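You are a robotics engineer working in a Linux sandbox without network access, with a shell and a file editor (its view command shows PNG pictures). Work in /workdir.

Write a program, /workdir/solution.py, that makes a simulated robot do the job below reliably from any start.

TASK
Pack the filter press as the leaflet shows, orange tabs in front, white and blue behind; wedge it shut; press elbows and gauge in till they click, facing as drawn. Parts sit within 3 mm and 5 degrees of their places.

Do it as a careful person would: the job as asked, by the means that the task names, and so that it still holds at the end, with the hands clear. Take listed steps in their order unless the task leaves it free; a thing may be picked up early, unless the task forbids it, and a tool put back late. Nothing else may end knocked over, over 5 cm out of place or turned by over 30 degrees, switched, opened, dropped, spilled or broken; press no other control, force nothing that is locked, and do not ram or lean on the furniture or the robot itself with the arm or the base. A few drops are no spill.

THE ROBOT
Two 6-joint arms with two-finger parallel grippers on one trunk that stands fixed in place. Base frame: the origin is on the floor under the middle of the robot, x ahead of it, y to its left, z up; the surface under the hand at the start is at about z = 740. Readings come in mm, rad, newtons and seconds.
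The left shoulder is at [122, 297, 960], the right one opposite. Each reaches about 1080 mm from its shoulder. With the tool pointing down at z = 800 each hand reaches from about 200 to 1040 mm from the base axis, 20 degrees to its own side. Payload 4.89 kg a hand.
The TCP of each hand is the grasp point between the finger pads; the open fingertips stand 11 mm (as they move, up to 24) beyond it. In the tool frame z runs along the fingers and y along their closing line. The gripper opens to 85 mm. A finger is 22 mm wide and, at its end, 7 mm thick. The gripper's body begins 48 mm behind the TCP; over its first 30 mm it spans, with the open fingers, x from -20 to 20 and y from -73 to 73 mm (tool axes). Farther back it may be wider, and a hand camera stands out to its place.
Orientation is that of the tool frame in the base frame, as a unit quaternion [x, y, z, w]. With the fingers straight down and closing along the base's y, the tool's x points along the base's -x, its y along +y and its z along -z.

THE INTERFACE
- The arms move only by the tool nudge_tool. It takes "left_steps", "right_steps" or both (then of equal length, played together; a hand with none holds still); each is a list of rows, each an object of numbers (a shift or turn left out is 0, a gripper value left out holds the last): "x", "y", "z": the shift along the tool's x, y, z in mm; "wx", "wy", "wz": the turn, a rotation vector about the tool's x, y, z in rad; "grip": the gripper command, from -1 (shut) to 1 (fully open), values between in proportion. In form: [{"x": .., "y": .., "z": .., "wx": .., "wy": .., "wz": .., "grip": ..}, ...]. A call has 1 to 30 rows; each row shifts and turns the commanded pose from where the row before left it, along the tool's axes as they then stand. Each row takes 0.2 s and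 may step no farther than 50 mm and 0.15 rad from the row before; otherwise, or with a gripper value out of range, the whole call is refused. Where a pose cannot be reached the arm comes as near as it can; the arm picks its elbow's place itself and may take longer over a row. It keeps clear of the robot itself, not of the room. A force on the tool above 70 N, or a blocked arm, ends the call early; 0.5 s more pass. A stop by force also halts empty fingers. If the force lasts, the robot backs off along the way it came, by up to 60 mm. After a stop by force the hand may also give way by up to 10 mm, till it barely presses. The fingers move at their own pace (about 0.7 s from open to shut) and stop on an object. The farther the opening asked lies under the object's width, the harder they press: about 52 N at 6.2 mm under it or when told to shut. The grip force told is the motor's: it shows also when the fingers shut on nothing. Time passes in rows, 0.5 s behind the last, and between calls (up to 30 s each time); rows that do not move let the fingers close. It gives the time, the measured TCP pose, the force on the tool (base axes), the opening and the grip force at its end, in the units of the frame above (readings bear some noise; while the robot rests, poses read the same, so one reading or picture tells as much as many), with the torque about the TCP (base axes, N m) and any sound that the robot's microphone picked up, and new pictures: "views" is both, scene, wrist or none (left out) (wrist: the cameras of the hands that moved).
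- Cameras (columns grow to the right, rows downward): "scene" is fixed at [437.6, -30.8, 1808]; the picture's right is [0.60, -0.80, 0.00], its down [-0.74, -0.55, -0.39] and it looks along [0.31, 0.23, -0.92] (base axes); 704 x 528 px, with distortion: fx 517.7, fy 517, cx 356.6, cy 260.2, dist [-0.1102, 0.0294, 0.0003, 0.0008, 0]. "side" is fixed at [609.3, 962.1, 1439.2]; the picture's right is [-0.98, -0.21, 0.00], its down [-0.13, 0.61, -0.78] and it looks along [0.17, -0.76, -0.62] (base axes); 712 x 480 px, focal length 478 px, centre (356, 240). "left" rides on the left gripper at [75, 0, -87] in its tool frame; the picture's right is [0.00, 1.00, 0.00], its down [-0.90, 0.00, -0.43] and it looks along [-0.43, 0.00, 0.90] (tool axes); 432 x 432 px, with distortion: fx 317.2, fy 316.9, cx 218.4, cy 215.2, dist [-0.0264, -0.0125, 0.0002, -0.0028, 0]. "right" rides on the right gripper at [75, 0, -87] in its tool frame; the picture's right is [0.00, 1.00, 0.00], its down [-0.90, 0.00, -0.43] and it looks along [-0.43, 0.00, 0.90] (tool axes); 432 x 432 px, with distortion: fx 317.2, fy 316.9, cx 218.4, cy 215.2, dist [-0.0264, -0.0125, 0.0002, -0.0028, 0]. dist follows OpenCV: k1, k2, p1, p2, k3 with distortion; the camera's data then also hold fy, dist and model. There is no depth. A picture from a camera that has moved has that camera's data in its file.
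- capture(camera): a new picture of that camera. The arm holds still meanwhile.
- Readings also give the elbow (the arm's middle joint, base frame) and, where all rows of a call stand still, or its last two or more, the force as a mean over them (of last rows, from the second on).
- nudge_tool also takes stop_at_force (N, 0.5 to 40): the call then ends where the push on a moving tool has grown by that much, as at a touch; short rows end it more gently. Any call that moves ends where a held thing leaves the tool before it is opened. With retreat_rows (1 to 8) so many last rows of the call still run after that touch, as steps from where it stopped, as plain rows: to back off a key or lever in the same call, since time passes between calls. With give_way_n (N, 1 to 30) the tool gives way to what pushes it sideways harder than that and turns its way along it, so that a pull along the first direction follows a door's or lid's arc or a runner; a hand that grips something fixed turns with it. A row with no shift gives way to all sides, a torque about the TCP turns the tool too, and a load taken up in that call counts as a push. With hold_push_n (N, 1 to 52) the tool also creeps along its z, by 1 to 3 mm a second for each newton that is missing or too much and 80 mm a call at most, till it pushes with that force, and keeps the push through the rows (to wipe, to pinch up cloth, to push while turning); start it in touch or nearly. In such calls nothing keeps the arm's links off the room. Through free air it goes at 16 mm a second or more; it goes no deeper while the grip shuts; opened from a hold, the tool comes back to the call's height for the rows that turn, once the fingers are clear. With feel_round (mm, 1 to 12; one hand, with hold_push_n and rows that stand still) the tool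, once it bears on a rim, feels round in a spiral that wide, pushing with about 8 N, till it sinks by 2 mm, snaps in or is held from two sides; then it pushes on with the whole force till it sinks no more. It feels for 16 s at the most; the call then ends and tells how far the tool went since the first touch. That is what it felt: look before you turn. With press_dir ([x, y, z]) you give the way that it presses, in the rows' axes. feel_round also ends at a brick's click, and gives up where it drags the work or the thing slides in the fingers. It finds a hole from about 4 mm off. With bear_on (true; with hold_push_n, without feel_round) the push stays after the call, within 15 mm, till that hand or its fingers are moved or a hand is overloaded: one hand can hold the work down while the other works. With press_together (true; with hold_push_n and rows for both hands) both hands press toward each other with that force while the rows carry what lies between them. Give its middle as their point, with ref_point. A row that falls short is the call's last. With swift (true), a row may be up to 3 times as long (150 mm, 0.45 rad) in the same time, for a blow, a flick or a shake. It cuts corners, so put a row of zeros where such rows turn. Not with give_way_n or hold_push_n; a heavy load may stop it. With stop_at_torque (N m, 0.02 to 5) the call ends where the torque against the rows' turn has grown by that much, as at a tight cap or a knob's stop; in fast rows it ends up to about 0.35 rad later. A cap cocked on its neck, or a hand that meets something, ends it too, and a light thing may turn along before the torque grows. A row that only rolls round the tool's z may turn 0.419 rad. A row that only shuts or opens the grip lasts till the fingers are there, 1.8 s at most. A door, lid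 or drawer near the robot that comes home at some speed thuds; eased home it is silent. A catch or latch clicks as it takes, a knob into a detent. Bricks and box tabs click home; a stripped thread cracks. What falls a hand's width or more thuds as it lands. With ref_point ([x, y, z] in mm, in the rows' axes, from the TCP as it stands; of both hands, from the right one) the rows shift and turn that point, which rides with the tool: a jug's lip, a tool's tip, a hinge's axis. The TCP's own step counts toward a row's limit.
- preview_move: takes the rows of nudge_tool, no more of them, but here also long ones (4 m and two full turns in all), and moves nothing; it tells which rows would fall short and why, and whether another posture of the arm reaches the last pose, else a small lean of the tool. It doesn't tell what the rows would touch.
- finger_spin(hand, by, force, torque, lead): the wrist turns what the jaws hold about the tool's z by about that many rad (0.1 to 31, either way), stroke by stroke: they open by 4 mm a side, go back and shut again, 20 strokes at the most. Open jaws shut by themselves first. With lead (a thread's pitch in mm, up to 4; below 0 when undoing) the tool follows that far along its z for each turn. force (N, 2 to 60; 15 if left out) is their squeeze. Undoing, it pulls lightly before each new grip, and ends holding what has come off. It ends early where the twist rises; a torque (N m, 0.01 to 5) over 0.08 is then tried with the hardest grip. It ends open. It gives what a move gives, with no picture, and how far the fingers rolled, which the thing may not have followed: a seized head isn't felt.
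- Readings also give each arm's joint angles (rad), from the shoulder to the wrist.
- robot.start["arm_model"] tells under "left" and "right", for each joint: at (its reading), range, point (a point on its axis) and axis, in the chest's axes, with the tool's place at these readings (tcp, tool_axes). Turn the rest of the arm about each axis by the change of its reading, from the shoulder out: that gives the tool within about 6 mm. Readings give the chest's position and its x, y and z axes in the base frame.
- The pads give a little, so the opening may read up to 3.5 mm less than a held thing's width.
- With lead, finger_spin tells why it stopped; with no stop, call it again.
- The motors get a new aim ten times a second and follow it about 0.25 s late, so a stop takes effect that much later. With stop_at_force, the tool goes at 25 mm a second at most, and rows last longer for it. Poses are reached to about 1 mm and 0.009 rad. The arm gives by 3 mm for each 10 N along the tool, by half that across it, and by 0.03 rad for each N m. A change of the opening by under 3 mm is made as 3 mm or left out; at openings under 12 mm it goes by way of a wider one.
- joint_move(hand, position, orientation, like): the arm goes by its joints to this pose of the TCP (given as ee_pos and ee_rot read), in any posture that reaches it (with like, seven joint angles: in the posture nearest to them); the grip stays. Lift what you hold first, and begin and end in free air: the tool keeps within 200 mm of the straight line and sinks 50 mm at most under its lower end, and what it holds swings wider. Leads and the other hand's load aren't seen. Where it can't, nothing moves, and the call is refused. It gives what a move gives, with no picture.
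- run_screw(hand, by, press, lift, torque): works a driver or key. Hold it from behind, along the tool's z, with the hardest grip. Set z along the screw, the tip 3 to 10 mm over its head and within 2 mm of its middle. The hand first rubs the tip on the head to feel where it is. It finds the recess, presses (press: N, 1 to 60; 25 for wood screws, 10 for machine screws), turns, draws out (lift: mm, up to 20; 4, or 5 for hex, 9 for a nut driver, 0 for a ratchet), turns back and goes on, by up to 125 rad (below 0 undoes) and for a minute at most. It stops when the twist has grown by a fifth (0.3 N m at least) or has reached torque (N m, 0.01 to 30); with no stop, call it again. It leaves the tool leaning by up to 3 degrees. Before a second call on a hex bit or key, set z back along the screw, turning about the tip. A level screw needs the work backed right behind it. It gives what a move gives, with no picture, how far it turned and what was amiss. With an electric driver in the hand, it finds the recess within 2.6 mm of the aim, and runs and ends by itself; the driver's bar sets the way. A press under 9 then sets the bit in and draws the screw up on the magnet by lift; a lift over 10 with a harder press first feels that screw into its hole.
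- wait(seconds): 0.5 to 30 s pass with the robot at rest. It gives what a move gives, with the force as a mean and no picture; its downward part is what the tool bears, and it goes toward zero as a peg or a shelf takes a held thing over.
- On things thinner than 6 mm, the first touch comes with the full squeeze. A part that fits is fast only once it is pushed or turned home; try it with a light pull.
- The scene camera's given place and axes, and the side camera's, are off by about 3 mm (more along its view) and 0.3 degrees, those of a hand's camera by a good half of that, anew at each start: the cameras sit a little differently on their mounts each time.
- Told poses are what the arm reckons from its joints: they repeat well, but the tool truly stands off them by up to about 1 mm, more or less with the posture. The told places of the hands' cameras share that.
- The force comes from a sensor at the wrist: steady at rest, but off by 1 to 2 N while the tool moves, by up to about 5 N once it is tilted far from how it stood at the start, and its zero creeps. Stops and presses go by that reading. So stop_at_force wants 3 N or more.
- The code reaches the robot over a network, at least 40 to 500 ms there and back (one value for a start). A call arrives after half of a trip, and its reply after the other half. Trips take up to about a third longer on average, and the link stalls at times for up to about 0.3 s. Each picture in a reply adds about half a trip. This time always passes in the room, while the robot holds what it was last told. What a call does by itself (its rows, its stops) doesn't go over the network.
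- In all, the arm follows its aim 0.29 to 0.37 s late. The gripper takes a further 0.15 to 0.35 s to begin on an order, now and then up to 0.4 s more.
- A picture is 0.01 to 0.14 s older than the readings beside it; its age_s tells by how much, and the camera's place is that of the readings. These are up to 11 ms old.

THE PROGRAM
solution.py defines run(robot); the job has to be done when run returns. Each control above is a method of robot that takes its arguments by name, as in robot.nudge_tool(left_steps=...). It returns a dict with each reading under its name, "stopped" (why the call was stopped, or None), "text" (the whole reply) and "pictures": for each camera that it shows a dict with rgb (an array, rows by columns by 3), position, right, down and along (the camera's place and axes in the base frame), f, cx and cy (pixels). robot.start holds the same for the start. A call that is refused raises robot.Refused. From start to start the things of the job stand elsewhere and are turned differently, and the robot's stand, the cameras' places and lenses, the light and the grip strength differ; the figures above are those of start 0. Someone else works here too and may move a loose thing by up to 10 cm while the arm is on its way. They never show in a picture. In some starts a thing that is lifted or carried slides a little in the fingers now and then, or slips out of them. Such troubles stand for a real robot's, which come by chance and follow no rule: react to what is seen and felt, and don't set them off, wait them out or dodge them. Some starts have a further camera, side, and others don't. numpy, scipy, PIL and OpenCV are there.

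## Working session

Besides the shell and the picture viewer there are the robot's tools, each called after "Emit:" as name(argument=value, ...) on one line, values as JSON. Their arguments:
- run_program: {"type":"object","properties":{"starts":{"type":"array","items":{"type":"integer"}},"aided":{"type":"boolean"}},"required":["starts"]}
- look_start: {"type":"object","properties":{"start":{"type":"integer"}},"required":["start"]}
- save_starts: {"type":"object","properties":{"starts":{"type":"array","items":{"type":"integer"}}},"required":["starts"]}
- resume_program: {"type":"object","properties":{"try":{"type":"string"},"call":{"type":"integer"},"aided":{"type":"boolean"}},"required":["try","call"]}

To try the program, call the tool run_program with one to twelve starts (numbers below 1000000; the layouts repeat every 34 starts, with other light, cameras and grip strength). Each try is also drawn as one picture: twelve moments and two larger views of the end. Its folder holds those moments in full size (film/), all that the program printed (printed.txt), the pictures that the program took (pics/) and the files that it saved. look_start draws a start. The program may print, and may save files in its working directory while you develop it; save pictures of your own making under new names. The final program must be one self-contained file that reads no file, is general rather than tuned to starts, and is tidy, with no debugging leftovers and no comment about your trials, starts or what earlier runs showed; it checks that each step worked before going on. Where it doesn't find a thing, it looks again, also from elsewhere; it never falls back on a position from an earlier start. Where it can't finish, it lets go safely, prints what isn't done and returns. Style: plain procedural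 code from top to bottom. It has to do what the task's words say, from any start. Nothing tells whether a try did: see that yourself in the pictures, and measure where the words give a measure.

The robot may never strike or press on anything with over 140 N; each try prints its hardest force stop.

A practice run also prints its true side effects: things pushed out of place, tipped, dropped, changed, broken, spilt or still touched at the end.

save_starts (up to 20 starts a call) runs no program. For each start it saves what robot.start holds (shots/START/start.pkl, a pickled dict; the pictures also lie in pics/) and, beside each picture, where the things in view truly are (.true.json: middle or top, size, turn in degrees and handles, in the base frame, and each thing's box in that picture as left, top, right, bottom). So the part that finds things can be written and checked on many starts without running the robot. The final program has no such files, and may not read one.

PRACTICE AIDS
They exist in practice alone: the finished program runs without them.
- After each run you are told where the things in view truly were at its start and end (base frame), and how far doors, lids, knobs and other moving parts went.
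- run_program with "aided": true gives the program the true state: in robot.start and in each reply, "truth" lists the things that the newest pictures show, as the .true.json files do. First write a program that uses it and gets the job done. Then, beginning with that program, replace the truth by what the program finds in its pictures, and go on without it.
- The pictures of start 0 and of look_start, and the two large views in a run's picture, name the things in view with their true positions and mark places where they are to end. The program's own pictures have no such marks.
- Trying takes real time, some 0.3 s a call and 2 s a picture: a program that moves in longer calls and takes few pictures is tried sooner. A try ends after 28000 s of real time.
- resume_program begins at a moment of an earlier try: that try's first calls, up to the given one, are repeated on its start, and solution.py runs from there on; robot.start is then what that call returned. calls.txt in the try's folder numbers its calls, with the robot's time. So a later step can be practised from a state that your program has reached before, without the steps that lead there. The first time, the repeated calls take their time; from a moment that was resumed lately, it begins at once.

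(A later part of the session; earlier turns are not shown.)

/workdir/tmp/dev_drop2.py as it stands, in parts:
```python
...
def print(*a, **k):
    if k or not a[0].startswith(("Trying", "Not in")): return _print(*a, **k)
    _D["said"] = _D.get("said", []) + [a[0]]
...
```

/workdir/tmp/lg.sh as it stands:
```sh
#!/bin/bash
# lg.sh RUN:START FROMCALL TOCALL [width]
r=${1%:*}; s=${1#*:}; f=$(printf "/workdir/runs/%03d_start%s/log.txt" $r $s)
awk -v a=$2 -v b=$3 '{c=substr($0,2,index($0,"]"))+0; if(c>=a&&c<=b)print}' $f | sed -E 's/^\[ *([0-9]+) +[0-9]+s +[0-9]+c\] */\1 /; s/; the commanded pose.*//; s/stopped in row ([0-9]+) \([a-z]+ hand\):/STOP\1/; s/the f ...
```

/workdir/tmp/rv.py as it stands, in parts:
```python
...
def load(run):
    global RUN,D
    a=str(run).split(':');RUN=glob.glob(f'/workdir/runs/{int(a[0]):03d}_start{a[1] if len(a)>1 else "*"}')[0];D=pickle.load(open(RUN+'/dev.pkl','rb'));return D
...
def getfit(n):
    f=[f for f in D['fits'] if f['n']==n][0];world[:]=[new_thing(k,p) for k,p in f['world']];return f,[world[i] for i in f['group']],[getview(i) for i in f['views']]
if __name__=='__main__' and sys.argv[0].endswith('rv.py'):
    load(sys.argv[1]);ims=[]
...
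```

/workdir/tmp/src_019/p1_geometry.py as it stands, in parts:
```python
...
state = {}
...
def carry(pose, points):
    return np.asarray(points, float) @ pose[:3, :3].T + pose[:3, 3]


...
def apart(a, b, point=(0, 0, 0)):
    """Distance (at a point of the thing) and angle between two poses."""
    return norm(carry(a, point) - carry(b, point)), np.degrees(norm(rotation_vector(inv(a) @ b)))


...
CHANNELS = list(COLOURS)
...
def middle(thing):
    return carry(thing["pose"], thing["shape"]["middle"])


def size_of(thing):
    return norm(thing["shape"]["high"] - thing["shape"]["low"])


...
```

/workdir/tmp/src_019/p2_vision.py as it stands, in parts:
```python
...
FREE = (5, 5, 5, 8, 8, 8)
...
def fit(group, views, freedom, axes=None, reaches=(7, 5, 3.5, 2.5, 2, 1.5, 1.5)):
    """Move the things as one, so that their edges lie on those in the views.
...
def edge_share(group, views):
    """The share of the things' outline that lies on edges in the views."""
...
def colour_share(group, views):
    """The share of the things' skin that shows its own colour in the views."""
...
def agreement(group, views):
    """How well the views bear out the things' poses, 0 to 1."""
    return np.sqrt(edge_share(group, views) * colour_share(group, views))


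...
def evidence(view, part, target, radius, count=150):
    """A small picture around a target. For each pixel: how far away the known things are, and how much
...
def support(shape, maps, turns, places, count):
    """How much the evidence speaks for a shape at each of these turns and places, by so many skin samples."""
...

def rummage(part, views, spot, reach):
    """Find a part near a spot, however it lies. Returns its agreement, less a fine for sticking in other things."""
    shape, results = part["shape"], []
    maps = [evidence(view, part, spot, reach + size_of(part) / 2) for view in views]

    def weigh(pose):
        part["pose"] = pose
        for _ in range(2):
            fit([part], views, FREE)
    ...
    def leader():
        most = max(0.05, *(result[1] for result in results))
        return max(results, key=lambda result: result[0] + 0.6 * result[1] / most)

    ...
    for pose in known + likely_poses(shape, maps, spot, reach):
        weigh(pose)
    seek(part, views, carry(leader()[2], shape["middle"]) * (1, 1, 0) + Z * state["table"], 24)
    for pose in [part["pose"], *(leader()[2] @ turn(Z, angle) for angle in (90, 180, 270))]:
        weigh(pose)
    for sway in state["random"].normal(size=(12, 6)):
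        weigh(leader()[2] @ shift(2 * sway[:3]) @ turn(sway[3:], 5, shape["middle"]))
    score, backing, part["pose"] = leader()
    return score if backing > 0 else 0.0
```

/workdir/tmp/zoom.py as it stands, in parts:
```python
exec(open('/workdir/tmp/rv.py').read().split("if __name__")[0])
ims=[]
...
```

```bash
cd /workdir; for s in 126 102 105 108 114; do echo == $s; grep -E "saf|stop_at_force': (18|30|6)\}|come loose|pop" runs/020_start$s/log.txt | grep -A3 "stop_at_force': 18" | sed -E "s/^\[ *([0-9]+) +[0-9]+s +[0-9]+c\] */\1 /; s/; the commanded pose.*//; s/stopped in row ([0-9]+) \([a-z]+ hand\):/STOP\1/; s/the force on the tool changed by as much as was asked/force/; s/'stop_at_force'/saf/" | cut -c1-150 | head -24; done
```

```text
== 126
270 > right 30 {saf: 18} [624.0, 105.1, 847.0] F [-3.0, -1.8, -0.1] w 16.8 STOP10 force
271 > right 30 {saf: 6} [624.0, 105.1, 847.1] F [-3.0, -1.4, -0.4] w 16.8 STOP5 force
272 > right 1 {saf: 30} [624.1, 105.2, 847.0] F [-5.1, -2.6, -0.1] w 16.8
274 !! the red elbow does not come loose
309 > left 30 {saf: 18} [623.2, 106.4, 847.1] F [-2.7, 0.8, 0.0] w 16.8 STOP9 force
310 > left 30 {saf: 6} [623.2, 106.4, 847.1] F [-1.0, 0.5, 0.4] w 16.8 STOP5 force
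311 > left 1 {saf: 30} [623.2, 106.4, 847.1] F [-0.2, 0.5, 0.2] w 16.8
313 !! the red elbow does not come loose
348 > left 30 {saf: 18} [623.6, 105.0, 846.6] F [-2.7, 0.4, -0.1] w 16.8 STOP9 force
349 > left 30 {saf: 6} [623.5, 105.0, 846.6] F [-1.1, 0.1, -0.4] w 16.8 STOP4 force
350 > left 1 {saf: 30} [623.5, 105.0, 846.6] F [-0.4, -0.1, -0.3] w 16.8
352 !! the red elbow does not come loose
390 > right 30 {saf: 18} [623.3, 104.6, 846.8] F [0.4, 0.3, -0.3] w 16.8 STOP12 force
391 > right 30 {saf: 6} [623.3, 104.6, 846.8] F [-0.8, -0.1, -0.1] w 16.8 STOP4 force
392 > right 1 {saf: 30} [623.3, 104.6, 846.8] F [-0.2, 0.0, 0.1] w 16.8
394 !! the red elbow does not come loose
429 > right 30 {saf: 18} [622.7, 110.0, 846.5] F [0.0, -0.1, 0.6] w 16.8 STOP10 force
430 > right 30 {saf: 6} [622.7, 110.0, 846.5] F [-0.3, 0.2, 0.8] w 16.8 STOP4 force
431 > right 1 {saf: 30} [622.7, 110.0, 846.5] F [0.3, 0.1, 0.8] w 16.8
433 !! the red elbow does not come loose
467 > left 30 {saf: 18} [621.3, 109.9, 848.3] F [-1.4, 0.9, 2.7] w 16.8 heard: pop STOP10 force
468 > left 30 {saf: 6} [620.7, 111.1, 878.6] F [0.5, 0.4, -1.8] w 16.8
469 > left 15 {saf: 6} [621.4, 110.9, 892.6] F [0.6, 0.4, -1.1] w 16.8
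476 > left 13 {saf: 6} [622.8, 110.9, 848.6] F [0.5, 0.8, 2.3] w 16.8
== 102
292 > left 30 {saf: 18} [666.3, -9.4, 854.3] F [-0.8, 0.7, 10.2] w 16.8 heard: pop STOP10 force
293 > left 30 {saf: 6} [665.6, -8.7, 877.0] F [0.7, -1.0, -0.3] w 16.8
294 > left 7 {saf: 6} [664.8, -9.3, 890.4] F [0.5, -1.2, -1.2] w 16.8
301 > left 13 {saf: 6} [664.2, -8.9, 852.9] F [-1.2, 0.3, -0.9] w 16.8 STOP13 force
--
394 > left 30 {saf: 18} [613.2, -3.7, 845.9] F [-1.8, 0.7, 0.5] w 16.8 STOP9 force
395 > left 30 {saf: 6} [613.2, -3.7, 845.9] F [-1.6, 0.6, 0.4] w 16.8 STOP5 force
396 > left 1 {saf: 30} [613.2, -3.7, 845.8] F [-0.3, -0.3, 0.2] w 16.8
398 !! the blue elbow does not come loose
432 > right 30 {saf: 18} [613.7, -5.6, 852.8] F [-2.8, -1.0, 12.2] w 16.8 heard: pop STOP9 force
433 > right 30 {saf: 6} [613.4, -5.7, 876.0] F [-0.3, 0.2, 1.2] w 16.8
434 > right 8 {saf: 6} [613.5, -4.7, 890.4] F [0.4, 0.8, 1.5] w 16.8
441 > right 13 {saf: 6} [613.7, -6.1, 852.8] F [-0.3, 0.3, 2.1] w 16.8 STOP13 force
--
493 > left 30 {saf: 18} [642.4, 32.0, 898.2] F [-2.1, 0.0, 0.3] w 16.0 STOP9 force
494 > left 30 {saf: 6} [642.4, 32.1, 898.2] F [-0.8, -0.1, 0.4] w 16.0 STOP5 force
495 > left 1 {saf: 30} [642.4, 32.1, 898.2] F [0.1, -0.3, 0.3] w 16.0
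497 !! the gauge does not come loose
== 105
270 > right 30 {saf: 18} [463.3, 116.5, 847.0] F [-1.6, -2.1, 0.1] w 16.6 STOP9 force
271 > right 30 {saf: 6} [463.3, 116.5, 847.0] F [-0.4, -1.0, 0.1] w 16.6 STOP4 force
272 > right 1 {saf: 30} [463.3, 116.5, 847.0] F [0.1, -0.4, 0.0] w 16.6
274 !! the red elbow does not come loose
315 > left 30 {saf: 18} [466.9, 117.0, 848.4] F [4.9, 1.7, 5.0] w 17.3 heard: pop STOP8 force
316 > left 30 {saf: 6} [467.0, 117.1, 848.4] F [4.4, 0.9, 0.7] w 17.3 STOP4 force
317 > left 2 {saf: 30} [467.0, 117.1, 848.4] F [6.6, 1.6, 4.0] w 17.3
319 !! the red elbow does not come loose
359 > left 30 {saf: 18} [463.4, 115.9, 877.8] F [-0.2, 0.0, 0.4] w 17.3
360 > left 15 {saf: 18} [463.5, 115.3, 893.0] F [-0.5, 0.0, 0.4] w 17.3
370 > left 13 {saf: 6} [462.8, 116.2, 847.6] F [-0.6, 0.4, 4.3] w 16.6
373 > left 12 {'hold_push_n': 2} [462.7, 115.6, 834.8] F [0.9, -2.4, 1.9] w 16.6 heard: pop
405 > right 13 {saf: 6} [514.8, 117.6, 848.7] F [0.7, 1.6, 0.7] w 16.6 STOP13 force
422 > right 30 {saf: 18} [515.1, 116.0, 847.2] F [-0.9, -0.9, 0.3] w 16.6 STOP9 force
423 > right 30 {saf: 6} [515.1, 116.0, 847.2] F [0.3, 0.1, 0.3] w 16.6 STOP4 force
424 > right 1 {saf: 30} [515.1, 116.0, 847.2] F [0.5, 0.4, 2.8] w 16.6
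426 !! the blue elbow does not come loose
458 > left 30 {saf: 18} [514.0, 117.4, 846.8] F [-2.3, 0.7, 1.0] w 17.3 STOP9 force
459 > left 30 {saf: 6} [514.0, 117.4, 846.8] F [-0.7, -0.1, 1.6] w 17.3 STOP4 force
460 > left 1 {saf: 30} [514.0, 117.5, 846.8] F [-0.1, -0.4, 1.5] w 17.3
462 !! the blue elbow does not come loose
503 > left 30 {saf: 18} [516.7, 115.7, 847.4] F [-2.9, 0.1, 1.5] w 17.9 STOP8 force
504 > left 30 {saf: 6} [516.6, 115.7, 847.5] F [-1.4, -0.6, 1.6] w 17.9 STOP4 force
505 > left 1 {saf: 30} [516.7, 115.7, 847.5] F [-1.8, -0.5, 1.5] w 17.9
== 108
271 > left 30 {saf: 18} [448.3, 47.2, 848.2] F [-2.4, 2.5, -1.4] w 16.8 STOP9 force
272 > left 30 {saf: 6} [448.3, 47.2, 848.2] F [-1.5, 2.2, -1.2] w 16.8 STOP4 force
273 > left 1 {saf: 30} [448.3, 47.2, 848.2] F [-1.0, 1.6, -1.2] w 16.8
275 !! the red elbow does not come loose
308 > right 30 {saf: 18} [448.1, 47.5, 846.2] F [-0.5, 0.1, 1.9] w 17.2 STOP10 force
309 > right 30 {saf: 6} [448.0, 47.5, 846.2] F [-1.1, -0.6, 2.4] w 17.2 STOP4 force
310 > right 1 {saf: 30} [448.0, 47.5, 846.2] F [-0.9, -0.7, 2.1] w 17.2
312 !! the red elbow does not come loose
348 > right 30 {saf: 18} [448.3, 47.3, 847.1] F [-3.8, -2.9, 1.2] w 16.8 STOP9 force
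349 > right 30 {saf: 6} [448.3, 47.3, 847.1] F [-3.2, -2.2, 1.3] w 16.8 STOP5 force
350 > right 1 {saf: 30} [448.3, 47.3, 847.1] F [-2.4, -2.0, 1.5] w 16.8
352 !! the red elbow does not come loose
389 > left 30 {saf: 18} [449.4, 47.6, 846.1] F [-2.6, 0.9, -0.8] w 17.2 STOP8 force
390 > left 30 {saf: 6} [449.4, 47.6, 846.1] F [-1.8, 0.4, -1.3] w 16.8 STOP4 force
391 > left 1 {saf: 30} [449.4, 47.6, 846.1] F [-1.4, 0.3, -0.9] w 16.8
393 !! the red elbow does not come loose
426 > left 30 {saf: 18} [445.4, 46.8, 845.1] F [-5.4, 1.2, 0.2] w 17.2 STOP8 force
427 > left 30 {saf: 6} [445.1, 46.7, 845.2] F [-5.6, 1.6, 0.0] w 17.2 STOP4 force
428 > left 1 {saf: 30} [445.1, 46.7, 845.2] F [-5.9, 1.6, -0.6] w 17.2
430 !! the red elbow does not come loose
466 > right 30 {saf: 18} [452.6, 47.4, 846.1] F [-1.1, -0.5, 1.9] w 16.8 STOP9 force
467 > right 30 {saf: 6} [452.6, 47.4, 846.1] F [-0.7, -0.7, 2.0] w 16.8 STOP4 force
468 > right 1 {saf: 30} [452.6, 47.4, 846.0] F [-0.7, -0.7, 1.8] w 16.8
470 !! the red elbow does not come loose
== 114
269 > left 30 {saf: 18} [650.5, 120.0, 847.3] F [-1.8, 1.2, -1.0] w 16.8 STOP9 force
270 > left 30 {saf: 6} [650.5, 120.0, 847.3] F [-0.8, 0.8, -1.4] w 16.8 STOP5 force
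271 > left 1 {saf: 30} [650.5, 120.0, 847.3] F [0.3, 0.5, -1.3] w 16.8
273 !! the red elbow does not come loose
307 > right 30 {saf: 18} [651.3, 119.7, 847.8] F [-2.2, -1.0, -0.4] w 16.8 STOP9 force
308 > right 30 {saf: 6} [651.3, 119.7, 847.8] F [-0.9, -0.3, -0.2] w 16.8 STOP6 force
309 > right 1 {saf: 30} [651.3, 119.7, 847.8] F [-0.3, 0.1, 1.3] w 16.8
311 !! the red elbow does not come loose
343 > right 30 {saf: 18} [651.8, 119.9, 846.8] F [-2.1, -1.1, 0.4] w 16.8 STOP9 force
344 > right 30 {saf: 6} [651.8, 119.9, 846.8] F [-1.7, -0.6, 0.1] w 16.8 STOP6 force
345 > right 1 {saf: 30} [651.8, 119.9, 846.8] F [-1.0, 0.4, 0.3] w 16.8
347 !! the red elbow does not come loose
378 > left 30 {saf: 18} [648.2, 118.5, 847.1] F [-3.7, 1.1, -0.7] w 18.5 STOP9 force
379 > left 30 {saf: 6} [648.3, 118.6, 847.1] F [-3.6, 0.6, -0.4] w 18.5 STOP5 force
380 > left 1 {saf: 30} [648.2, 118.5, 847.2] F [-6.8, 1.4, -0.3] w 18.5
382 !! the red elbow does not come loose
413 > left 30 {saf: 18} [651.5, 124.1, 846.7] F [3.1, -1.5, -0.5] w 18.8 STOP9 force
414 > left 30 {saf: 6} [651.5, 124.1, 846.8] F [1.2, -0.6, -0.4] w 18.8 STOP4 force
415 > left 1 {saf: 30} [651.5, 124.2, 846.7] F [3.6, -0.9, -0.6] w 18.8
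417 !! the red elbow does not come loose
--
522 > left 30 {saf: 18} [651.3, 110.3, 846.3] F [-0.1, 0.2, -1.5] w 16.8 STOP9 force
523 > left 30 {saf: 6} [651.3, 110.3, 846.3] F [-0.4, 0.0, -1.5] w 16.8 STOP4 force
524 > left 1 {saf: 30} [651.3, 110.3, 846.3] F [-1.1, 1.0, 1.3] w 16.8
```

```bash
cd /workdir; tmp/lg.sh 16:23 1268 1330 200 | head -70; grep -n "stop_at_force" tmp/src_016/p6_handling.py; tmp/lg.sh 12:5 60 100 200 | grep "^[0-9]* >" | head -30; tmp/lg.sh 12:6 55 100 200 | grep "^[0-9]* >" | head -30
```

```text
1268 > right 14 {saf: 15} [635.7, 20.1, 909.9] F [0.0, -1.3, -2.8] w 30.0
1270 #724 track red elbow [v1269,v1270] 0.76 moved [-0.3, 0.0, -0.0] [0.1, 0.4, -0.5]
1270 = True
1270 press_in left red elbow
1271 > right 22  [278.5, -680.8, 1107.1] F [-0.3, -0.6, -1.0] w 30.0
1272 > left 18  [705.5, 211.6, 871.7] F [-0.7, 0.2, 1.4] w 17.3
1274 > right 25  [740.1, 126.3, 901.3] F [0.5, -1.5, -3.3] w 84.7
1275 aligned v1275 [0.4, -0.7, 0.0]
1275 #726 track red elbow [v1273,v2275] 0.73 moved [-0.3, 0.4, -0.8] [1.5, 2.2, -0.8]
1276 > left 2  [705.8, 212.8, 872.7] F [-0.7, 0.2, 1.3] w 17.3
1277 > left 13 {saf: 6} [705.8, 213.2, 854.4] F [-0.5, 0.5, 2.2] w 16.8 STOP13 force
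1278 > left 12 {hold_push_n: 10} [705.7, 213.3, 854.2] F [-2.8, 1.2, 9.8] w 16.8
1279 > left 12 {hold_push_n: 52, feel_round: 4} [704.2, 213.0, 834.7] F [-4.1, 0.2, 6.0] w 16.8 went [-1.2, -0.2, -19.4] heard: snap STOP12 sank
1280 > left 1  [704.1, 213.0, 834.7] F [-0.5, 0.4, 1.8] w 30.0
1281 > left 14 {saf: 15} [705.1, 217.0, 898.3] F [-0.4, 0.2, 0.8] w 30.0
1281 check red elbow
1283 #727 track stand [v1282] 0.73 moved [-0.4, -0.4, -0.1] [0.0, 0.0, 0.2]
1283 aligned v1283 [-0.3, -0.3, 0.1]
1283 #729 track red elbow [v1282,v2283] 0.84 moved [0.1, 0.9, 0.5] [-0.2, 0.1, -6.7]
1284 > left 18  [280.6, 681.4, 1111.8] F [-0.6, 0.3, 1.1] w 30.0
1285 > right 16  [670.0, 239.9, 928.3] F [1.2, -2.0, -0.4] w 84.7
1286 #730 track stand [v1282] 0.74 moved [0.0, -0.0, -0.1] [0.0, 0.0, 0.0]
1286 aligned v1283 [-0.3, -0.3, 0.0]
1286 aligned v1286 [-1.3, -0.2, 0.4]
1286 #732 track red elbow [v1282,v2283,v2286] 0.86 moved [0.1, 1.0, 0.8] [-0.1, 0.2, -6.9]
1286 = True
1286 misfit red elbow [0.1, 1.0, 0.8] [-0.1, 0.2, -6.9] True
1286 pick_to_seat [red elbow] [704.3, 212.3, 810.3] yaw -86.0 z [-0.0, 0.0, 1.0]
1286 = [left,red elbow,grasp(w16.8 o29.8 c0.0)]
1286 take left red elbow grasp(w16.8 o29.8 c0.0)
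1287 > right 27  [277.7, -679.7, 1110.5] F [0.1, -1.0, -1.1] w 84.7
1288 > left 18  [702.9, 211.6, 911.6] F [-0.2, 0.0, 1.3] w 30.0
1289 #733 track stand [v1289] 0.81 moved [0.4, -0.3, -0.1] [-0.0, -0.0, -0.1]
1289 #735 track red elbow [v1289] 0.88 moved [0.0, 0.1, 0.0] [0.0, -0.0, 0.3]
1289 close_on left red elbow grasp(w16.8 o29.8 c0.0)
1290 > left 2  [704.4, 212.4, 896.9] F [-0.6, 0.2, 1.9] w 30.0
1291 > left 11 {saf: 7} [704.4, 212.2, 846.9] F [-0.5, 0.0, 1.6] w 30.0
1292 > left 1  [704.5, 212.2, 846.9] F [-0.4, 0.0, 2.2] w 16.8
1293 > left 9 {saf: 40} [703.1, 209.3, 887.5] F [1.6, -8.2, -28.8] w 16.8
1294 #736 track red elbow [v1294] 0.7 moved [0.1, 0.1, -0.3] [-1.0, 5.9, -0.6]
1294 press_in left red elbow
1295 > left 4  [702.8, 218.5, 871.8] F [-2.3, 6.6, -21.2] w 16.8
1297 > right 25  [736.3, 131.4, 899.7] F [0.0, -1.7, -3.1] w 84.7
1298 aligned v1298 [1.1, -2.6, 0.2]
1298 #738 track red elbow [v1296,v2298] 0.64 moved [1.3, 1.5, -1.7] [0.8, 1.6, -5.4]
1299 > left 3  [703.7, 218.0, 874.9] F [-0.8, 1.2, -23.7] w 16.3
1301 > right 3  [738.5, 128.5, 900.7] F [-0.4, -1.8, -3.5] w 84.7
1302 aligned v1302 [0.4, -2.1, 1.0]
1302 #739 track red elbow [v1300,v2302] 0.68 moved [-4.9, 0.5, -0.1] [-2.7, 12.9, -7.9]
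1303 > left 5  [701.5, 220.6, 877.1] F [-2.0, 3.7, -22.3] w 16.8
1304 #740 track stand [v1304] 0.3 moved [-1.1, 0.1, 0.0] [0.0, 0.0, 0.5]
1305 > right 3  [737.5, 129.6, 901.6] F [-0.4, -1.8, -3.4] w 84.7
1306 aligned v1306 [0.6, -0.8, -0.3]
1306 #741 track red elbow [v1304,v2306] 0.62 moved [0.2, 1.3, 2.1] [-0.8, 4.4, -4.5]
1306 !! the red elbow does not sit still in the left hand
1306 press_in left red elbow
1307 > right 25  [277.6, -679.2, 1111.2] F [-0.5, -0.8, -1.2] w 84.7
1308 > left 3  [699.1, 222.2, 874.5] F [-0.8, -0.2, -23.2] w 17.3
1309 #742 track stand [v1309] 0.39 moved [11.0, 4.0, -0.0] [-0.0, -0.0, -3.3]
1310 > right 26  [744.5, 150.5, 922.7] F [-0.3, -1.7, -2.9] w 84.7
1311 aligned v1311 [-0.6, -0.2, -0.2]
1311 #743 track red elbow [v1309,v2311] 0.55 moved [-2.2, -0.9, 0.1] [-4.7, 2.9, -3.1]
1312 > right 19  [717.4, 148.7, 930.8] F [0.1, -1.7, -2.6] w 84.7
1313 #744 track red elbow [v1309,v2311,v1313] 0.57 moved [-2.0, -0.8, 0.1] [-3.2, 2.6, -3.8]
1314 > left 3  [711.9, 217.0, 876.0] F [-3.7, 10.9, -19.3] w 17.3
1315 #745 track stand [v1315] 0.38 moved [0.4, 1.2, -0.0] [0.0, 0.0, 0.9]
1316 > right 5  [736.1, 120.3, 901.5] F [0.8, -1.7, -3.7] w 84.7
1317 aligned v1317 [0.4, -0.1, 0.6]
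1317 #746 track red elbow [v1315,v2317] 0.63 moved [-1.2, 0.1, -1.1] [-1.7, 2.7, -1.7]
1318 > left 2  [709.3, 216.1, 876.6] F [-2.3, 8.7, -20.2] w 17.3
114:    if send(hand, path, stop_at_force=40 if plugged else 15):
116:        send(hand, [*path[:reached][::-1], below], stop_at_force=8)
60 > left 21  [764.6, 101.5, 900.6] F [0.6, 0.5, -0.6] w 84.8
62 > left 21  [278.4, 679.5, 1108.1] F [-0.3, 0.2, -0.2] w 84.8
63 > right 2  [775.9, 8.8, 870.3] F [-0.2, 0.0, -0.9] w 16.8
64 > right 13 {saf: 6} [775.8, 9.7, 852.7] F [-0.6, -1.1, 0.9] w 16.8 STOP13 force
65 > right 3 {hold_push_n: 52, feel_round: 4} [775.7, 9.7, 834.9] F [-2.0, 1.3, 4.4] w 16.8 went [-0.2, -0.1, -18.1] heard: snap STOP3 sank
66 > right 1  [775.6, 9.7, 834.9] F [0.1, 0.1, 0.3] w 30.4
67 > right 13 {saf: 15} [775.7, 9.8, 898.2] F [0.2, -0.3, -0.5] w 30.4
69 > right 28  [763.1, 11.0, 929.2] F [0.0, -0.3, -0.1] w 85.2
71 > right 13  [702.3, -12.5, 891.0] F [2.0, 1.5, -1.0] w 85.2
73 > right 22  [280.1, -681.3, 1108.4] F [-0.2, -0.4, -0.3] w 85.2
74 > left 23  [775.0, 8.2, 909.9] F [-0.5, 0.0, 0.3] w 30.4
76 > left 2  [776.7, 10.0, 895.0] F [-0.4, 0.5, 0.2] w 30.4
77 > left 10 {saf: 7} [777.1, 10.0, 845.3] F [0.0, 0.1, 0.0] w 30.4
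78 > left 1  [777.0, 9.7, 845.3] F [-0.7, -1.1, -0.2] w 16.8
79 > left 5 {stop_at_torque: 0.6} [777.0, 9.8, 845.3] F [-0.4, 1.0, 0.2] w 16.8
80 > left 1  [777.0, 9.8, 845.3] F [-0.4, 0.5, 0.4] w 29.9
81 > left 13 {saf: 15} [776.8, 9.8, 910.3] F [0.2, -0.1, 0.1] w 29.9
83 > left 26  [761.6, 11.1, 926.8] F [0.3, 0.8, 0.4] w 85.2
85 > right 22  [704.6, -13.9, 889.1] F [2.0, 1.4, -1.4] w 85.2
87 > right 22  [282.0, -682.2, 1107.2] F [-0.4, 0.0, 0.2] w 85.2
88 > left 25  [777.2, 10.2, 910.7] F [-0.6, 0.1, 0.1] w 29.6
90 > left 2  [776.9, 9.3, 895.8] F [-0.3, 0.3, -0.5] w 29.6
91 > left 10 {saf: 7} [777.0, 9.4, 845.9] F [-0.3, -0.5, 0.3] w 29.6
92 > left 1  [777.1, 9.8, 845.9] F [-0.2, 0.0, 0.5] w 16.8
93 > left 5 {stop_at_torque: 0.6} [777.0, 9.9, 845.9] F [0.1, -0.2, -1.6] w 16.8
94 > left 1  [776.9, 9.7, 846.7] F [0.2, -0.1, 0.0] w 29.9
95 > left 13 {saf: 15} [776.9, 10.0, 911.9] F [0.2, -0.5, -0.2] w 29.9
97 > left 26  [761.6, 10.9, 926.1] F [0.0, -0.3, 0.5] w 85.2
99 > right 22  [701.8, -12.0, 890.6] F [1.4, 1.1, -1.4] w 85.2
55 > right 30  [362.2, -42.3, 948.7] F [1.2, 0.1, 0.5] w 85.3
56 > right 5  [363.5, -10.1, 900.3] F [0.9, 0.6, 0.8] w 85.3
58 > right 30  [315.1, -584.4, 1093.2] F [0.3, 0.0, 0.0] w 85.3
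59 > right 5  [278.5, -681.0, 1107.1] F [0.3, 0.1, -0.1] w 85.3
60 > left 2  [449.0, 48.7, 873.2] F [-0.3, -0.1, -0.5] w 16.8
61 > left 13 {saf: 6} [449.4, 48.2, 854.9] F [0.6, -1.1, 0.9] w 16.8 STOP12 force
62 > left 3 {hold_push_n: 52, feel_round: 4} [449.0, 47.8, 835.0] F [-3.0, 2.5, 4.1] w 16.8 went [-0.3, -0.4, -20.2] heard: snap STOP3 sank
63 > left 1  [450.2, 47.4, 835.0] F [-0.4, 0.1, 0.1] w 30.4
64 > left 13 {saf: 15} [449.0, 47.7, 899.3] F [-0.5, 0.2, -0.3] w 30.4
66 > left 19  [277.4, 678.9, 1110.1] F [-0.3, 0.1, -0.3] w 30.4
67 > right 22  [434.8, 87.6, 922.9] F [0.0, -0.3, -0.3] w 85.3
69 > right 11  [383.4, 20.7, 911.6] F [1.0, 0.2, 0.7] w 85.3
71 > right 28  [278.4, -680.5, 1108.8] F [0.0, 0.2, -0.5] w 85.3
72 > left 19  [446.7, 47.3, 908.2] F [-0.4, 0.6, -0.3] w 30.4
74 > left 2  [449.5, 47.6, 896.9] F [-0.2, 0.2, 0.2] w 30.4
75 > left 11 {saf: 7} [449.2, 47.5, 847.5] F [-0.1, 0.1, -0.1] w 30.4
76 > left 1  [449.2, 47.9, 847.5] F [0.6, 1.7, 0.5] w 16.8
77 > left 4 {stop_at_torque: 0.6} [449.0, 47.9, 847.5] F [0.0, -0.4, -3.3] w 16.8
78 > left 1  [449.1, 47.9, 848.7] F [-0.4, 0.3, 0.1] w 30.4
79 > left 14 {saf: 15} [449.1, 48.7, 913.3] F [-0.1, 0.2, -0.5] w 30.4
81 > left 19  [279.4, 682.2, 1106.6] F [0.0, -0.1, -0.4] w 30.4
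82 > right 22  [435.1, 88.7, 923.0] F [0.2, -0.2, 0.2] w 85.3
84 > right 11  [383.3, 21.5, 912.1] F [0.7, 0.5, 0.8] w 85.3
86 > right 28  [278.8, -680.0, 1109.1] F [0.3, 0.4, 0.1] w 85.3
87 > left 19  [448.6, 46.7, 913.3] F [-0.6, 0.8, -0.1] w 30.4
89 > left 2  [450.3, 47.5, 896.7] F [-0.3, 0.0, -0.1] w 30.0
90 > left 11 {saf: 7} [449.7, 47.3, 847.2] F [-0.1, 0.4, 0.0] w 30.0
91 > left 1  [449.8, 47.6, 847.3] F [0.4, 1.6, 0.1] w 16.8
92 > left 4 {stop_at_torque: 0.6} [449.8, 47.5, 847.3] F [-2.5, 1.8, 0.0] w 16.8
93 > left 1  [450.7, 47.2, 848.5] F [-0.7, 0.3, -0.2] w 30.0
```

```bash
cd /workdir; tmp/lg.sh 20:102 488 580 200 | cut -c1-150 | head -120
```

```text
488 > left 26  [641.7, 31.9, 962.6] F [0.4, -0.2, 0.0] w 29.2
489 #293 track stand [v489] 0.81 moved [1.2, -1.0, 0.0] [-0.0, -0.0, -0.2]
489 #295 track gauge [v489] 0.81 moved [-1.0, 0.2, -0.0] [-0.1, 0.0, -0.2]
489 close_on left gauge grasp(w16.4 o29.4 c0.0)
490 > left 2  [642.2, 32.2, 947.3] F [0.8, -0.1, -0.2] w 29.2
491 > left 11 {saf: 7} [642.5, 32.0, 898.2] F [0.4, -0.4, 0.4] w 29.2
492 > left 1  [642.4, 32.0, 898.2] F [0.1, -0.8, 0.8] w 16.0
493 > left 30 {saf: 18} [642.4, 32.0, 898.2] F [-2.1, 0.0, 0.3] w 16.0 STOP9 force
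494 > left 30 {saf: 6} [642.4, 32.1, 898.2] F [-0.8, -0.1, 0.4] w 16.0 STOP5 force
495 > left 1 {saf: 30} [642.4, 32.1, 898.2] F [0.1, -0.3, 0.3] w 16.0
496 > left 1  [642.4, 32.1, 898.2] F [0.2, -0.4, 0.4] w 29.6
497 > left 13 {saf: 15} [642.1, 32.2, 963.6] F [0.7, -0.3, 0.0] w 29.6
497 !! the gauge does not come loose
497 find_part gauge
497 locate gauge [642.7, 32.8, 790.0] 110
498 > left 11  [647.3, 35.4, 1024.1] F [0.4, -1.0, -0.9] w 84.8
500 > left 22  [577.8, 71.9, 1010.8] F [0.7, -1.2, 0.0] w 84.8
501 #296 seek gauge [v499,v501] 0.13 moved [-60.5, -4.1, -83.0] [52.5, 21.4, -5.0]
501 #297 rummage gauge [v499,v501] 0.72 moved [-0.6, -0.1, -1.4] [0.1, 4.5, -0.4]
502 > left 12  [687.3, -6.2, 990.0] F [0.6, 1.0, 0.0] w 84.8
504 > left 22  [274.9, 678.7, 1108.7] F [0.7, -1.6, 0.0] w 84.8
505 > right 21  [653.4, -16.8, 995.5] F [-0.9, -1.1, 1.2] w 85.2
507 > left 21  [649.7, 83.9, 994.4] F [1.0, -1.2, -0.3] w 84.8
508 #298 seek gauge [v503,v506,v508] 0.0 moved [-36.8, -18.9, -112.3] [49.3, 119.5, 108.3]
508 #299 rummage gauge [v503,v506,v508] 0.42 moved [6.0, -7.0, 13.7] [12.8, -126.5, -41.2]
509 > right 26  [584.4, -27.8, 980.3] F [-0.9, 0.7, 2.0] w 85.2
511 > right 30  [639.7, -55.8, 975.2] F [-2.0, -1.9, 1.3] w 85.2
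512 > right 5  [645.3, -58.4, 975.1] F [-1.7, -1.7, 1.7] w 85.2
514 > right 20  [278.3, -680.3, 1111.1] F [0.6, 1.1, 1.3] w 85.2
515 > left 16  [661.8, 15.4, 1010.4] F [0.7, 0.2, 0.2] w 84.8
516 #300 seek gauge [v510,v513,v516] 0.1 moved [57.6, -110.8, 101.1] [-45.5, 35.4, 16.5]
516 #301 rummage gauge [v510,v513,v516] 0.54 moved [3.2, 11.4, -0.6] [32.2, -20.1, 18.0]
516 = False
517 > left 21  [278.4, 681.7, 1108.6] F [0.7, -0.9, -0.3] w 84.8
518 locate gauge [1140.0, 665.0, 740.0] 54.92
519 > left 21  [1035.3, 636.8, 871.2] F [0.0, -1.4, -0.1] w 84.8
521 > left 22  [1020.2, 634.5, 858.0] F [-0.2, -1.0, -0.2] w 84.8
522 #302 seek gauge [v520,v522] 0.0 moved [629.4, 539.3, 25.3] [58.0, -164.8, 12.6]
522 #303 rummage gauge [v520,v522] 0.0 moved [-2.3, 2.4, -6.6] [-5.4, 39.2, 152.2]
522 = False
522 locate gauge [805.0, 590.0, 740.0] 54.92
523 > left 20  [799.8, 579.9, 910.6] F [0.8, 0.3, -0.7] w 84.8
525 > left 9  [707.8, 556.3, 876.1] F [0.1, -1.2, -0.3] w 84.8
526 #304 seek gauge [v524,v526] 0.36 moved [8.4, 12.0, 5.3] [-161.8, -35.3, 3.0]
526 #305 rummage gauge [v524,v526] 0.0 moved [535.3, -174.1, -110.0] [111.1, -36.1, -109.2]
526 = False
527 > left 15  [278.2, 679.3, 1110.1] F [-0.3, -0.7, -0.9] w 84.8
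528 locate gauge [659.9, 76.9, 817.5] 54.92
529 > left 21  [699.7, 40.7, 979.2] F [0.0, -0.9, -0.2] w 84.8
531 > left 8  [582.2, 24.6, 960.4] F [-0.3, -1.5, 0.1] w 84.8
532 #306 seek gauge [v530,v532] 0.0 moved [-6.6, -22.0, -57.5] [17.7, -21.7, -28.3]
532 #307 rummage gauge [v530,v532] 0.65 moved [1.3, -0.3, -0.1] [-0.7, -3.2, 0.4]
533 > left 6  [632.6, 15.8, 1004.3] F [0.0, -0.8, -0.6] w 84.8
535 > left 21  [278.3, 680.0, 1110.1] F [-0.3, -0.6, -1.0] w 84.8
536 > right 21  [632.5, -32.6, 989.6] F [-1.3, -0.8, 1.8] w 85.2
538 > left 19  [631.5, 129.6, 964.3] F [1.4, -0.8, 1.3] w 84.8
539 #308 seek gauge [v534,v537,v539] 0.29 moved [143.3, 17.0, 27.2] [58.1, -93.6, 96.7]
539 #309 rummage gauge [v534,v537,v539] 0.13 moved [19.7, 63.6, 18.6] [132.1, 63.4, 85.6]
540 > right 8  [481.9, -16.4, 961.5] F [-0.9, 0.1, 2.2] w 85.2
542 > right 16  [478.7, 100.6, 967.8] F [-0.4, 2.6, 3.2] w 85.2
544 > right 16  [600.3, -38.8, 985.8] F [-2.2, -1.6, 1.3] w 85.2
545 #310 seek gauge [v541,v543,v545] 0.11 moved [-116.6, -26.0, 73.6] [-18.2, 39.7, -66.6]
545 #311 rummage gauge [v541,v543,v545] 0.55 moved [-60.5, 25.8, -24.5] [-115.2, -59.1, -63.5]
545 = True
545 take_stock
546 > left 10  [650.1, 123.2, 1015.1] F [0.2, -0.7, -0.4] w 84.8
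547 #312 track orange frame [v547] 0.77 moved [0.2, 0.0, -0.0] [0.0, -0.7, 0.1]
547 #313 track orange frame [v547] 0.76 moved [0.3, 0.0, -0.0] [-0.0, -0.5, -0.2]
547 #314 track orange frame [v547] 0.71 moved [0.1, -0.1, 0.0] [-0.1, -0.3, -0.1]
547 #315 track orange frame [v547] 0.65 moved [0.0, -0.0, 0.0] [-0.0, -0.3, 0.1]
547 #316 track orange frame [v547] 0.69 moved [0.3, 0.1, -0.0] [-0.0, -0.2, -0.2]
547 #317 track follower [v547] 0.64 moved [0.1, 0.1, -0.0] [-0.0, -0.0, 0.0]
547 #318 track wedge [v547] 0.72 moved [0.3, 0.2, -0.1] [-0.0, -0.4, -0.2]
547 #319 track blue plate [v547] 0.55 moved [0.3, -0.1, 0.0] [-0.1, -0.5, -0.0]
547 #320 track white plate [v547] 0.82 moved [-0.2, 0.1, -0.0] [0.0, 0.1, 0.1]
547 #321 track white plate [v547] 0.78 moved [0.1, -0.1, -0.0] [0.0, -0.1, -0.1]
547 #322 track blue plate [v547] 0.7 moved [-0.1, -0.1, 0.0] [-0.0, 0.0, -0.1]
547 #323 track blue plate [v547] 0.69 moved [-0.0, 0.0, -0.0] [-0.1, 0.1, 0.1]
547 #324 track white plate [v547] 0.83 moved [-0.0, 0.1, -0.0] [0.0, 0.5, -0.1]
548 > left 14  [790.7, 484.5, 968.3] F [0.0, -1.4, 0.0] w 84.8
550 > left 16  [799.7, -80.6, 969.5] F [0.1, -0.7, -0.2] w 84.8
552 > left 15  [623.2, 404.2, 909.7] F [-0.2, -1.1, 0.2] w 84.8
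553 check gauge
555 > left 10  [633.1, 91.7, 991.8] F [0.3, -1.1, 0.3] w 84.8
556 #325 track stand [v554] 0.72 moved [-0.6, -0.3, -0.1] [-0.0, 0.0, 0.2]
556 aligned v556 [0.1, -0.0, 0.5]
556 #327 track gauge [v554,v100556] 0.43 moved [-0.1, 1.0, 0.3] [-0.1, 0.1, 0.2]
557 > right 20  [277.9, -680.1, 1110.6] F [0.5, 0.5, 1.6] w 85.2
558 > left 9  [662.5, 8.4, 1002.8] F [0.4, 0.3, -0.1] w 84.8
559 #328 track stand [v554] 0.73 moved [-0.1, -0.0, -0.1] [-0.0, 0.0, 0.0]
559 aligned v556 [0.2, -0.1, 0.5]
559 aligned v559 [-0.8, 0.0, -0.6]
559 #330 track gauge [v554,v200556,v100559] 0.44 moved [0.5, 0.6, -0.2] [0.1, 1.8, 4.3]
559 = False
559 misfit gauge [-1.3, -1.7, 0.6] [23.1, 1.3, 20.1] True
559 find_part gauge
559 locate gauge [644.4, 31.6, 790.0] 110
560 > left 5  [649.8, 31.0, 1023.7] F [-0.2, -0.9, 0.8] w 84.8
562 > left 19  [537.5, -16.1, 991.4] F [0.5, -0.6, -0.5] w 84.8
563 #331 seek gauge [v561,v563] 0.0 moved [-100.2, -15.7, -52.5] [52.4, 37.1, -18.8]
563 #332 rummage gauge [v561,v563] 0.59 moved [3.8, 9.6, 1.1] [21.2, -7.1, -8.7]
564 > left 12  [656.6, 32.7, 1010.1] F [0.1, -0.7, 0.7] w 84.8
566 > left 15  [641.8, 82.3, 1001.8] F [0.9, -0.5, 0.4] w 84.8
568 > right 20  [670.0, -69.9, 960.4] F [-2.8, -2.2, 1.4] w 85.2
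569 #333 seek gauge [v565,v567,v569] 0.0 moved [-119.7, -31.9, 53.4] [31.7, 77.2, -65.9]
569 #334 rummage gauge [v565,v567,v569] 0.5 moved [9.5, -7.5, 16.1] [-28.0, -110.8, 11.7]
570 > right 20  [277.9, -680.0, 1110.1] F [0.3, 0.7, 1.7] w 85.2
571 > left 12  [667.3, 9.6, 1008.7] F [0.5, 0.1, 0.2] w 84.8
573 > left 8  [574.8, 2.7, 984.0] F [-0.4, -0.9, -0.4] w 84.8
575 > right 25  [645.9, -66.8, 961.0] F [-2.1, -1.6, 1.2] w 85.2
576 #335 seek gauge [v572,v574,v576] 0.0 moved [88.2, -88.3, 80.8] [-106.0, -65.0, -125.3]
576 #336 rummage gauge [v572,v574,v576] 0.36 moved [29.3, 29.3, -2.2] [-12.5, 34.2, -137.5]
576 = False
577 > left 20  [277.2, 679.6, 1109.0] F [0.4, -0.3, -0.4] w 84.8
578 > right 20  [278.2, -680.0, 1110.5] F [0.5, 0.9, 1.8] w 85.2
579 locate gauge [1140.0, 665.0, 740.0] 54.92
580 > left 21  [1035.4, 637.9, 872.5] F [-0.9, -1.2, -0.7] w 84.8
```

```bash
cd /workdir; python3 tmp/rv.py 20:102 297 299 311; cat tmp/core.py | head -30
```

```text
import glob,pickle,json,os,time,sys
for _f in sorted(glob.glob('/workdir/src/p[0-9]_*.py')): exec(compile(open(_f).read(),_f,'exec'))
np.set_printoptions(precision=2,suppress=True,linewidth=160)
def start(s): return pickle.load(open(f'/workdir/shots/{s}/start.pkl','rb'))
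def tool_of(r,h):
    T=shift(r[h+'_ee_pos']);T[:3,:3]=Rotation.from_quat(r[h+'_ee_rot']).as_matrix();return T
def overlay(view,rgb,group,sc=2,crop=None,text='',rot=True):
    im=np.ascontiguousarray(rgb[...,::-1]);uv=project(view,visible_edges(view,group)[0])
    if crop:
        c=project(view,middle(group[0])[None])[0]
        o=np.clip(c-crop/2,0,np.array(im.shape[1::-1])-crop).astype(int);im=im[o[1]:o[1]+crop,o[0]:o[0]+crop];uv=uv-o
    im=cv2.resize(im,None,fx=sc,fy=sc,interpolation=cv2.INTER_CUBIC)
    for u in uv: cv2.circle(im,tuple(int(a) for a in np.round((u+.5)*sc-.5)),1,(255,0,255),-1)
    if rot and rgb.shape[0]==432: im=np.ascontiguousarray(im[::-1,::-1])
    return cv2.putText(im,text,(4,14),0,.5,(0,255,255),1)
def montage(ims,n,out='/workdir/tmp/a.png'):
    H=max(i.shape[0] for i in ims);W=max(i.shape[1] for i in ims)
    ims=[np.pad(i,((0,H-i.shape[0]),(0,W-i.shape[1]),(0,0))) for i in ims]
    while len(ims)%n: ims.append(ims[0]*0)
    cv2.imwrite(out,np.vstack([np.hstack(ims[i:i+n]) for i in range(0,len(ims),n)]))
def yaw_of(T): return np.degrees(np.arctan2(T[1,0],T[0,0]))
def truth(s):
    th={}
    for c in ['scene','side','left','right']:
        f=f'/workdir/shots/{s}/pics/000_{c}.true.json'
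        if os.path.exists(f):
            for t in json.load(open(f))['things']: th[(t['name'],tuple(t['centre']))]=t
    return list(th.values())
```

View /workdir/tmp/a.png

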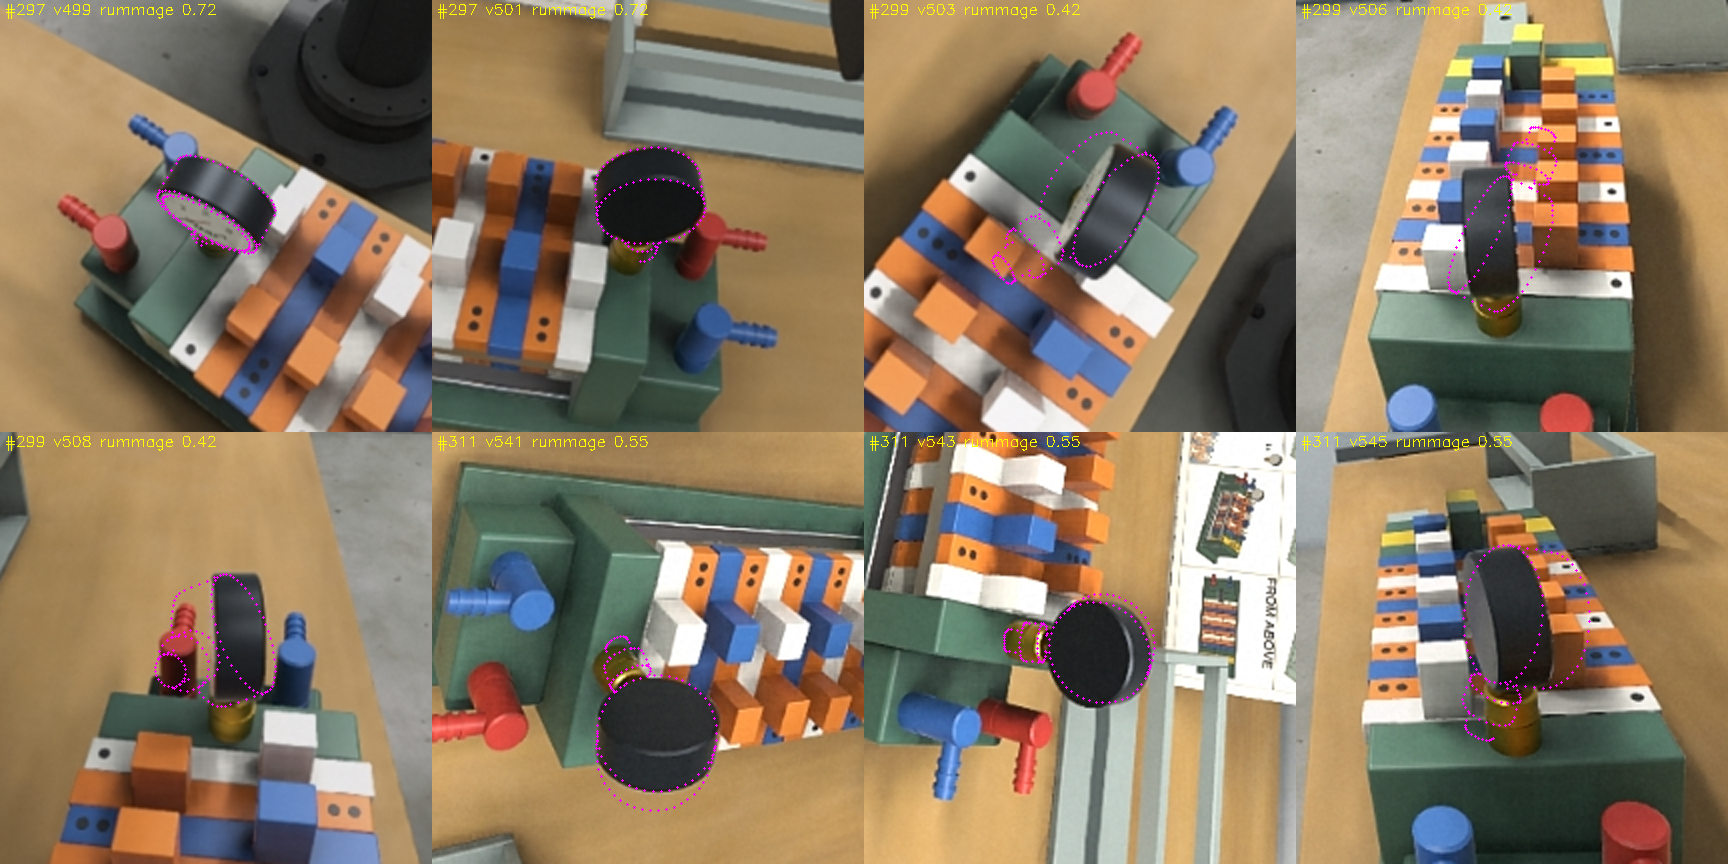

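```bash
cd /workdir; cat > tmp/t1.py <<'E'
exec(open('/workdir/tmp/rv.py').read().split("if __name__")[0])
load('20:102');state.update(top=D['top'],table=740.,random=np.random.default_rng(0))
f,g,vs=getfit(297);true=g[0]['pose']
for n in (297,299,301,311):
    f,g,vs=getfit(n);part=g[0];shape=part['shape'];got=part['pose']
    spot=carry(true,shape['middle'])
    maps=[evidence(v,part,spot,20+size_of(part)/2) for v in vs]
    for name,P in (('true',true),('got',got)):
        part['pose']=P
        for _ in range(2): fit([part],vs,FREE)
        print(n,name,round(agreement([part],vs),2),round(edge_share([part],vs),2),round(colour_share([part],vs),2),[round(float(support(shape,[m],part['pose'][None,:3,:3],middle(part)[None],400)[0]),3) for m in maps],apart(part['pose'],true))
    for m in maps:
        od=m[3]; c=od.shape[0]//2
        print('   black odds centre',od[c-8:c+8,c-8:c+8,CHANNELS.index('black')].mean().round(2), 'dist',m[2][c,c].round(), norm(carry(m[0],spot)).round())
E
python3 tmp/t1.py
```

```text
297 true 0.79 0.84 0.73 [-0.023, 0.112] (np.float64(2.4615900931180117), np.float64(4.119315067966086))
297 got 0.79 0.84 0.73 [-0.023, 0.112] (np.float64(2.4615900931180117), np.float64(4.119315067966086))
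   black odds centre -0.36 dist 293.0 258.0
   black odds centre 0.81 dist 311.0 268.0
299 true 0.75 0.78 0.72 [-0.021, 0.007, 0.016] (np.float64(3.2787472120028225), np.float64(5.323733170063179))
299 got 0.42 0.27 0.65 [0.019, 0.02, 0.072] (np.float64(58.15591800429658), np.float64(133.68648438247288))
   black odds centre 0.24 dist 253.0 229.0
   black odds centre 1.38 dist 277.0 229.0
   black odds centre 1.45 dist 411.0 231.0
301 true 0.69 0.78 0.62 [0.04, -0.016, 0.012] (np.float64(1.7855635650850366), np.float64(2.312022475915686))
301 got 0.54 0.57 0.51 [0.064, -0.03, 0.019] (np.float64(69.51263325300542), np.float64(152.38103734653535))
   black odds centre 0.6 dist 274.0 237.0
   black odds centre -0.0 dist 263.0 231.0
   black odds centre -0.63 dist 277.0 239.0
311 true 0.81 0.83 0.8 [0.157, 0.167, 0.042] (np.float64(2.3799806986386987), np.float64(4.098381045221348))
311 got 0.55 0.43 0.7 [0.193, 0.231, 0.019] (np.float64(8.889729393885741), np.float64(27.952077309516174))
   black odds centre 1.16 dist 313.0 266.0
   black odds centre 1.04 dist 348.0 293.0
   black odds centre 0.39 dist 289.0 223.0
```

```bash
cd /workdir; nproc; cat > tmp/t2.py <<'E'
exec(open('/workdir/tmp/rv.py').read().split("if __name__")[0])
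import re,multiprocessing as mp
src=open('/workdir/src/p2_vision.py').read();src=src[src.index('def rummage'):]
def variant(floor):
    d=dict(globals());exec(src.replace('max(0.05,',f'max({floor},').replace('return score if backing > 0 else 0.0','return score,backing'),d);return d['rummage']
V={f:variant(f) for f in (0.05,0.12,0.2)}
def job(a):
    rs,n=a;load(rs);out=[]
    for fl,fn in V.items():
        state.update(top=D['top'],table=740.,random=np.random.default_rng(0))
        f,g,vs=getfit(n);part=g[0];true=part['pose'];spot=middle(part)+(4,-4,3);part['pose']=None
        s,b=fn(part,vs,spot,size_of(part)/4);d=apart(true,part['pose'],part['shape']['middle'])
        out.append((round(float(s),2),round(float(b),2),round(float(d[0]),1),round(float(d[1]))))
    return rs,n,part['kind'],round(f['score'],2),out
jobs=[]
for r in sorted(glob.glob('/workdir/runs/01[68]_*')):
    rs=os.path.basename(r).replace('_start',':');load(rs)
    jobs+=[(rs,f['n']) for f in D['fits'] if f['tag']=='rummage' and f['score'] and f['score']>0.55 and len(f['views'])==3]
print(len(jobs))
with mp.Pool(os.cpu_count()) as p: R=p.map(job,jobs,1)
pickle.dump(R,open('/workdir/tmp/t2.pkl','wb'))
for i,fl in enumerate(V): print(fl,sum(r[4][i][2]<4 and r[4][i][3]<10 for r in R))
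for r in R:
    if len({o[2]<4 and o[3]<10 for o in r[4]})>1: print(r)
import collections
B=collections.defaultdict(list)
for r in R:
    if r[4][0][2]<4: B[r[2]].append(r[4][0][1])
for k,v in B.items(): print(k,len(v),np.percentile(v,[0,25,50,100]))
E
OMP_NUM_THREADS=1 OPENBLAS_NUM_THREADS=1 timeout 560 python3 tmp/t2.py
```

```text
2
144
```

```bash
cd /workdir; ls -la tmp/t2.pkl 2>/dev/null; ps aux | grep t2.py | head; diff -rq src tmp/src_019
```

```text
agent     9064  0.0  0.0   4320  2620 ?        S    13:58   0:00 grep t2.py
Files src/p3_motion.py and tmp/src_019/p3_motion.py differ
Files src/p4_looking.py and tmp/src_019/p4_looking.py differ
Files src/p6_handling.py and tmp/src_019/p6_handling.py differ
```

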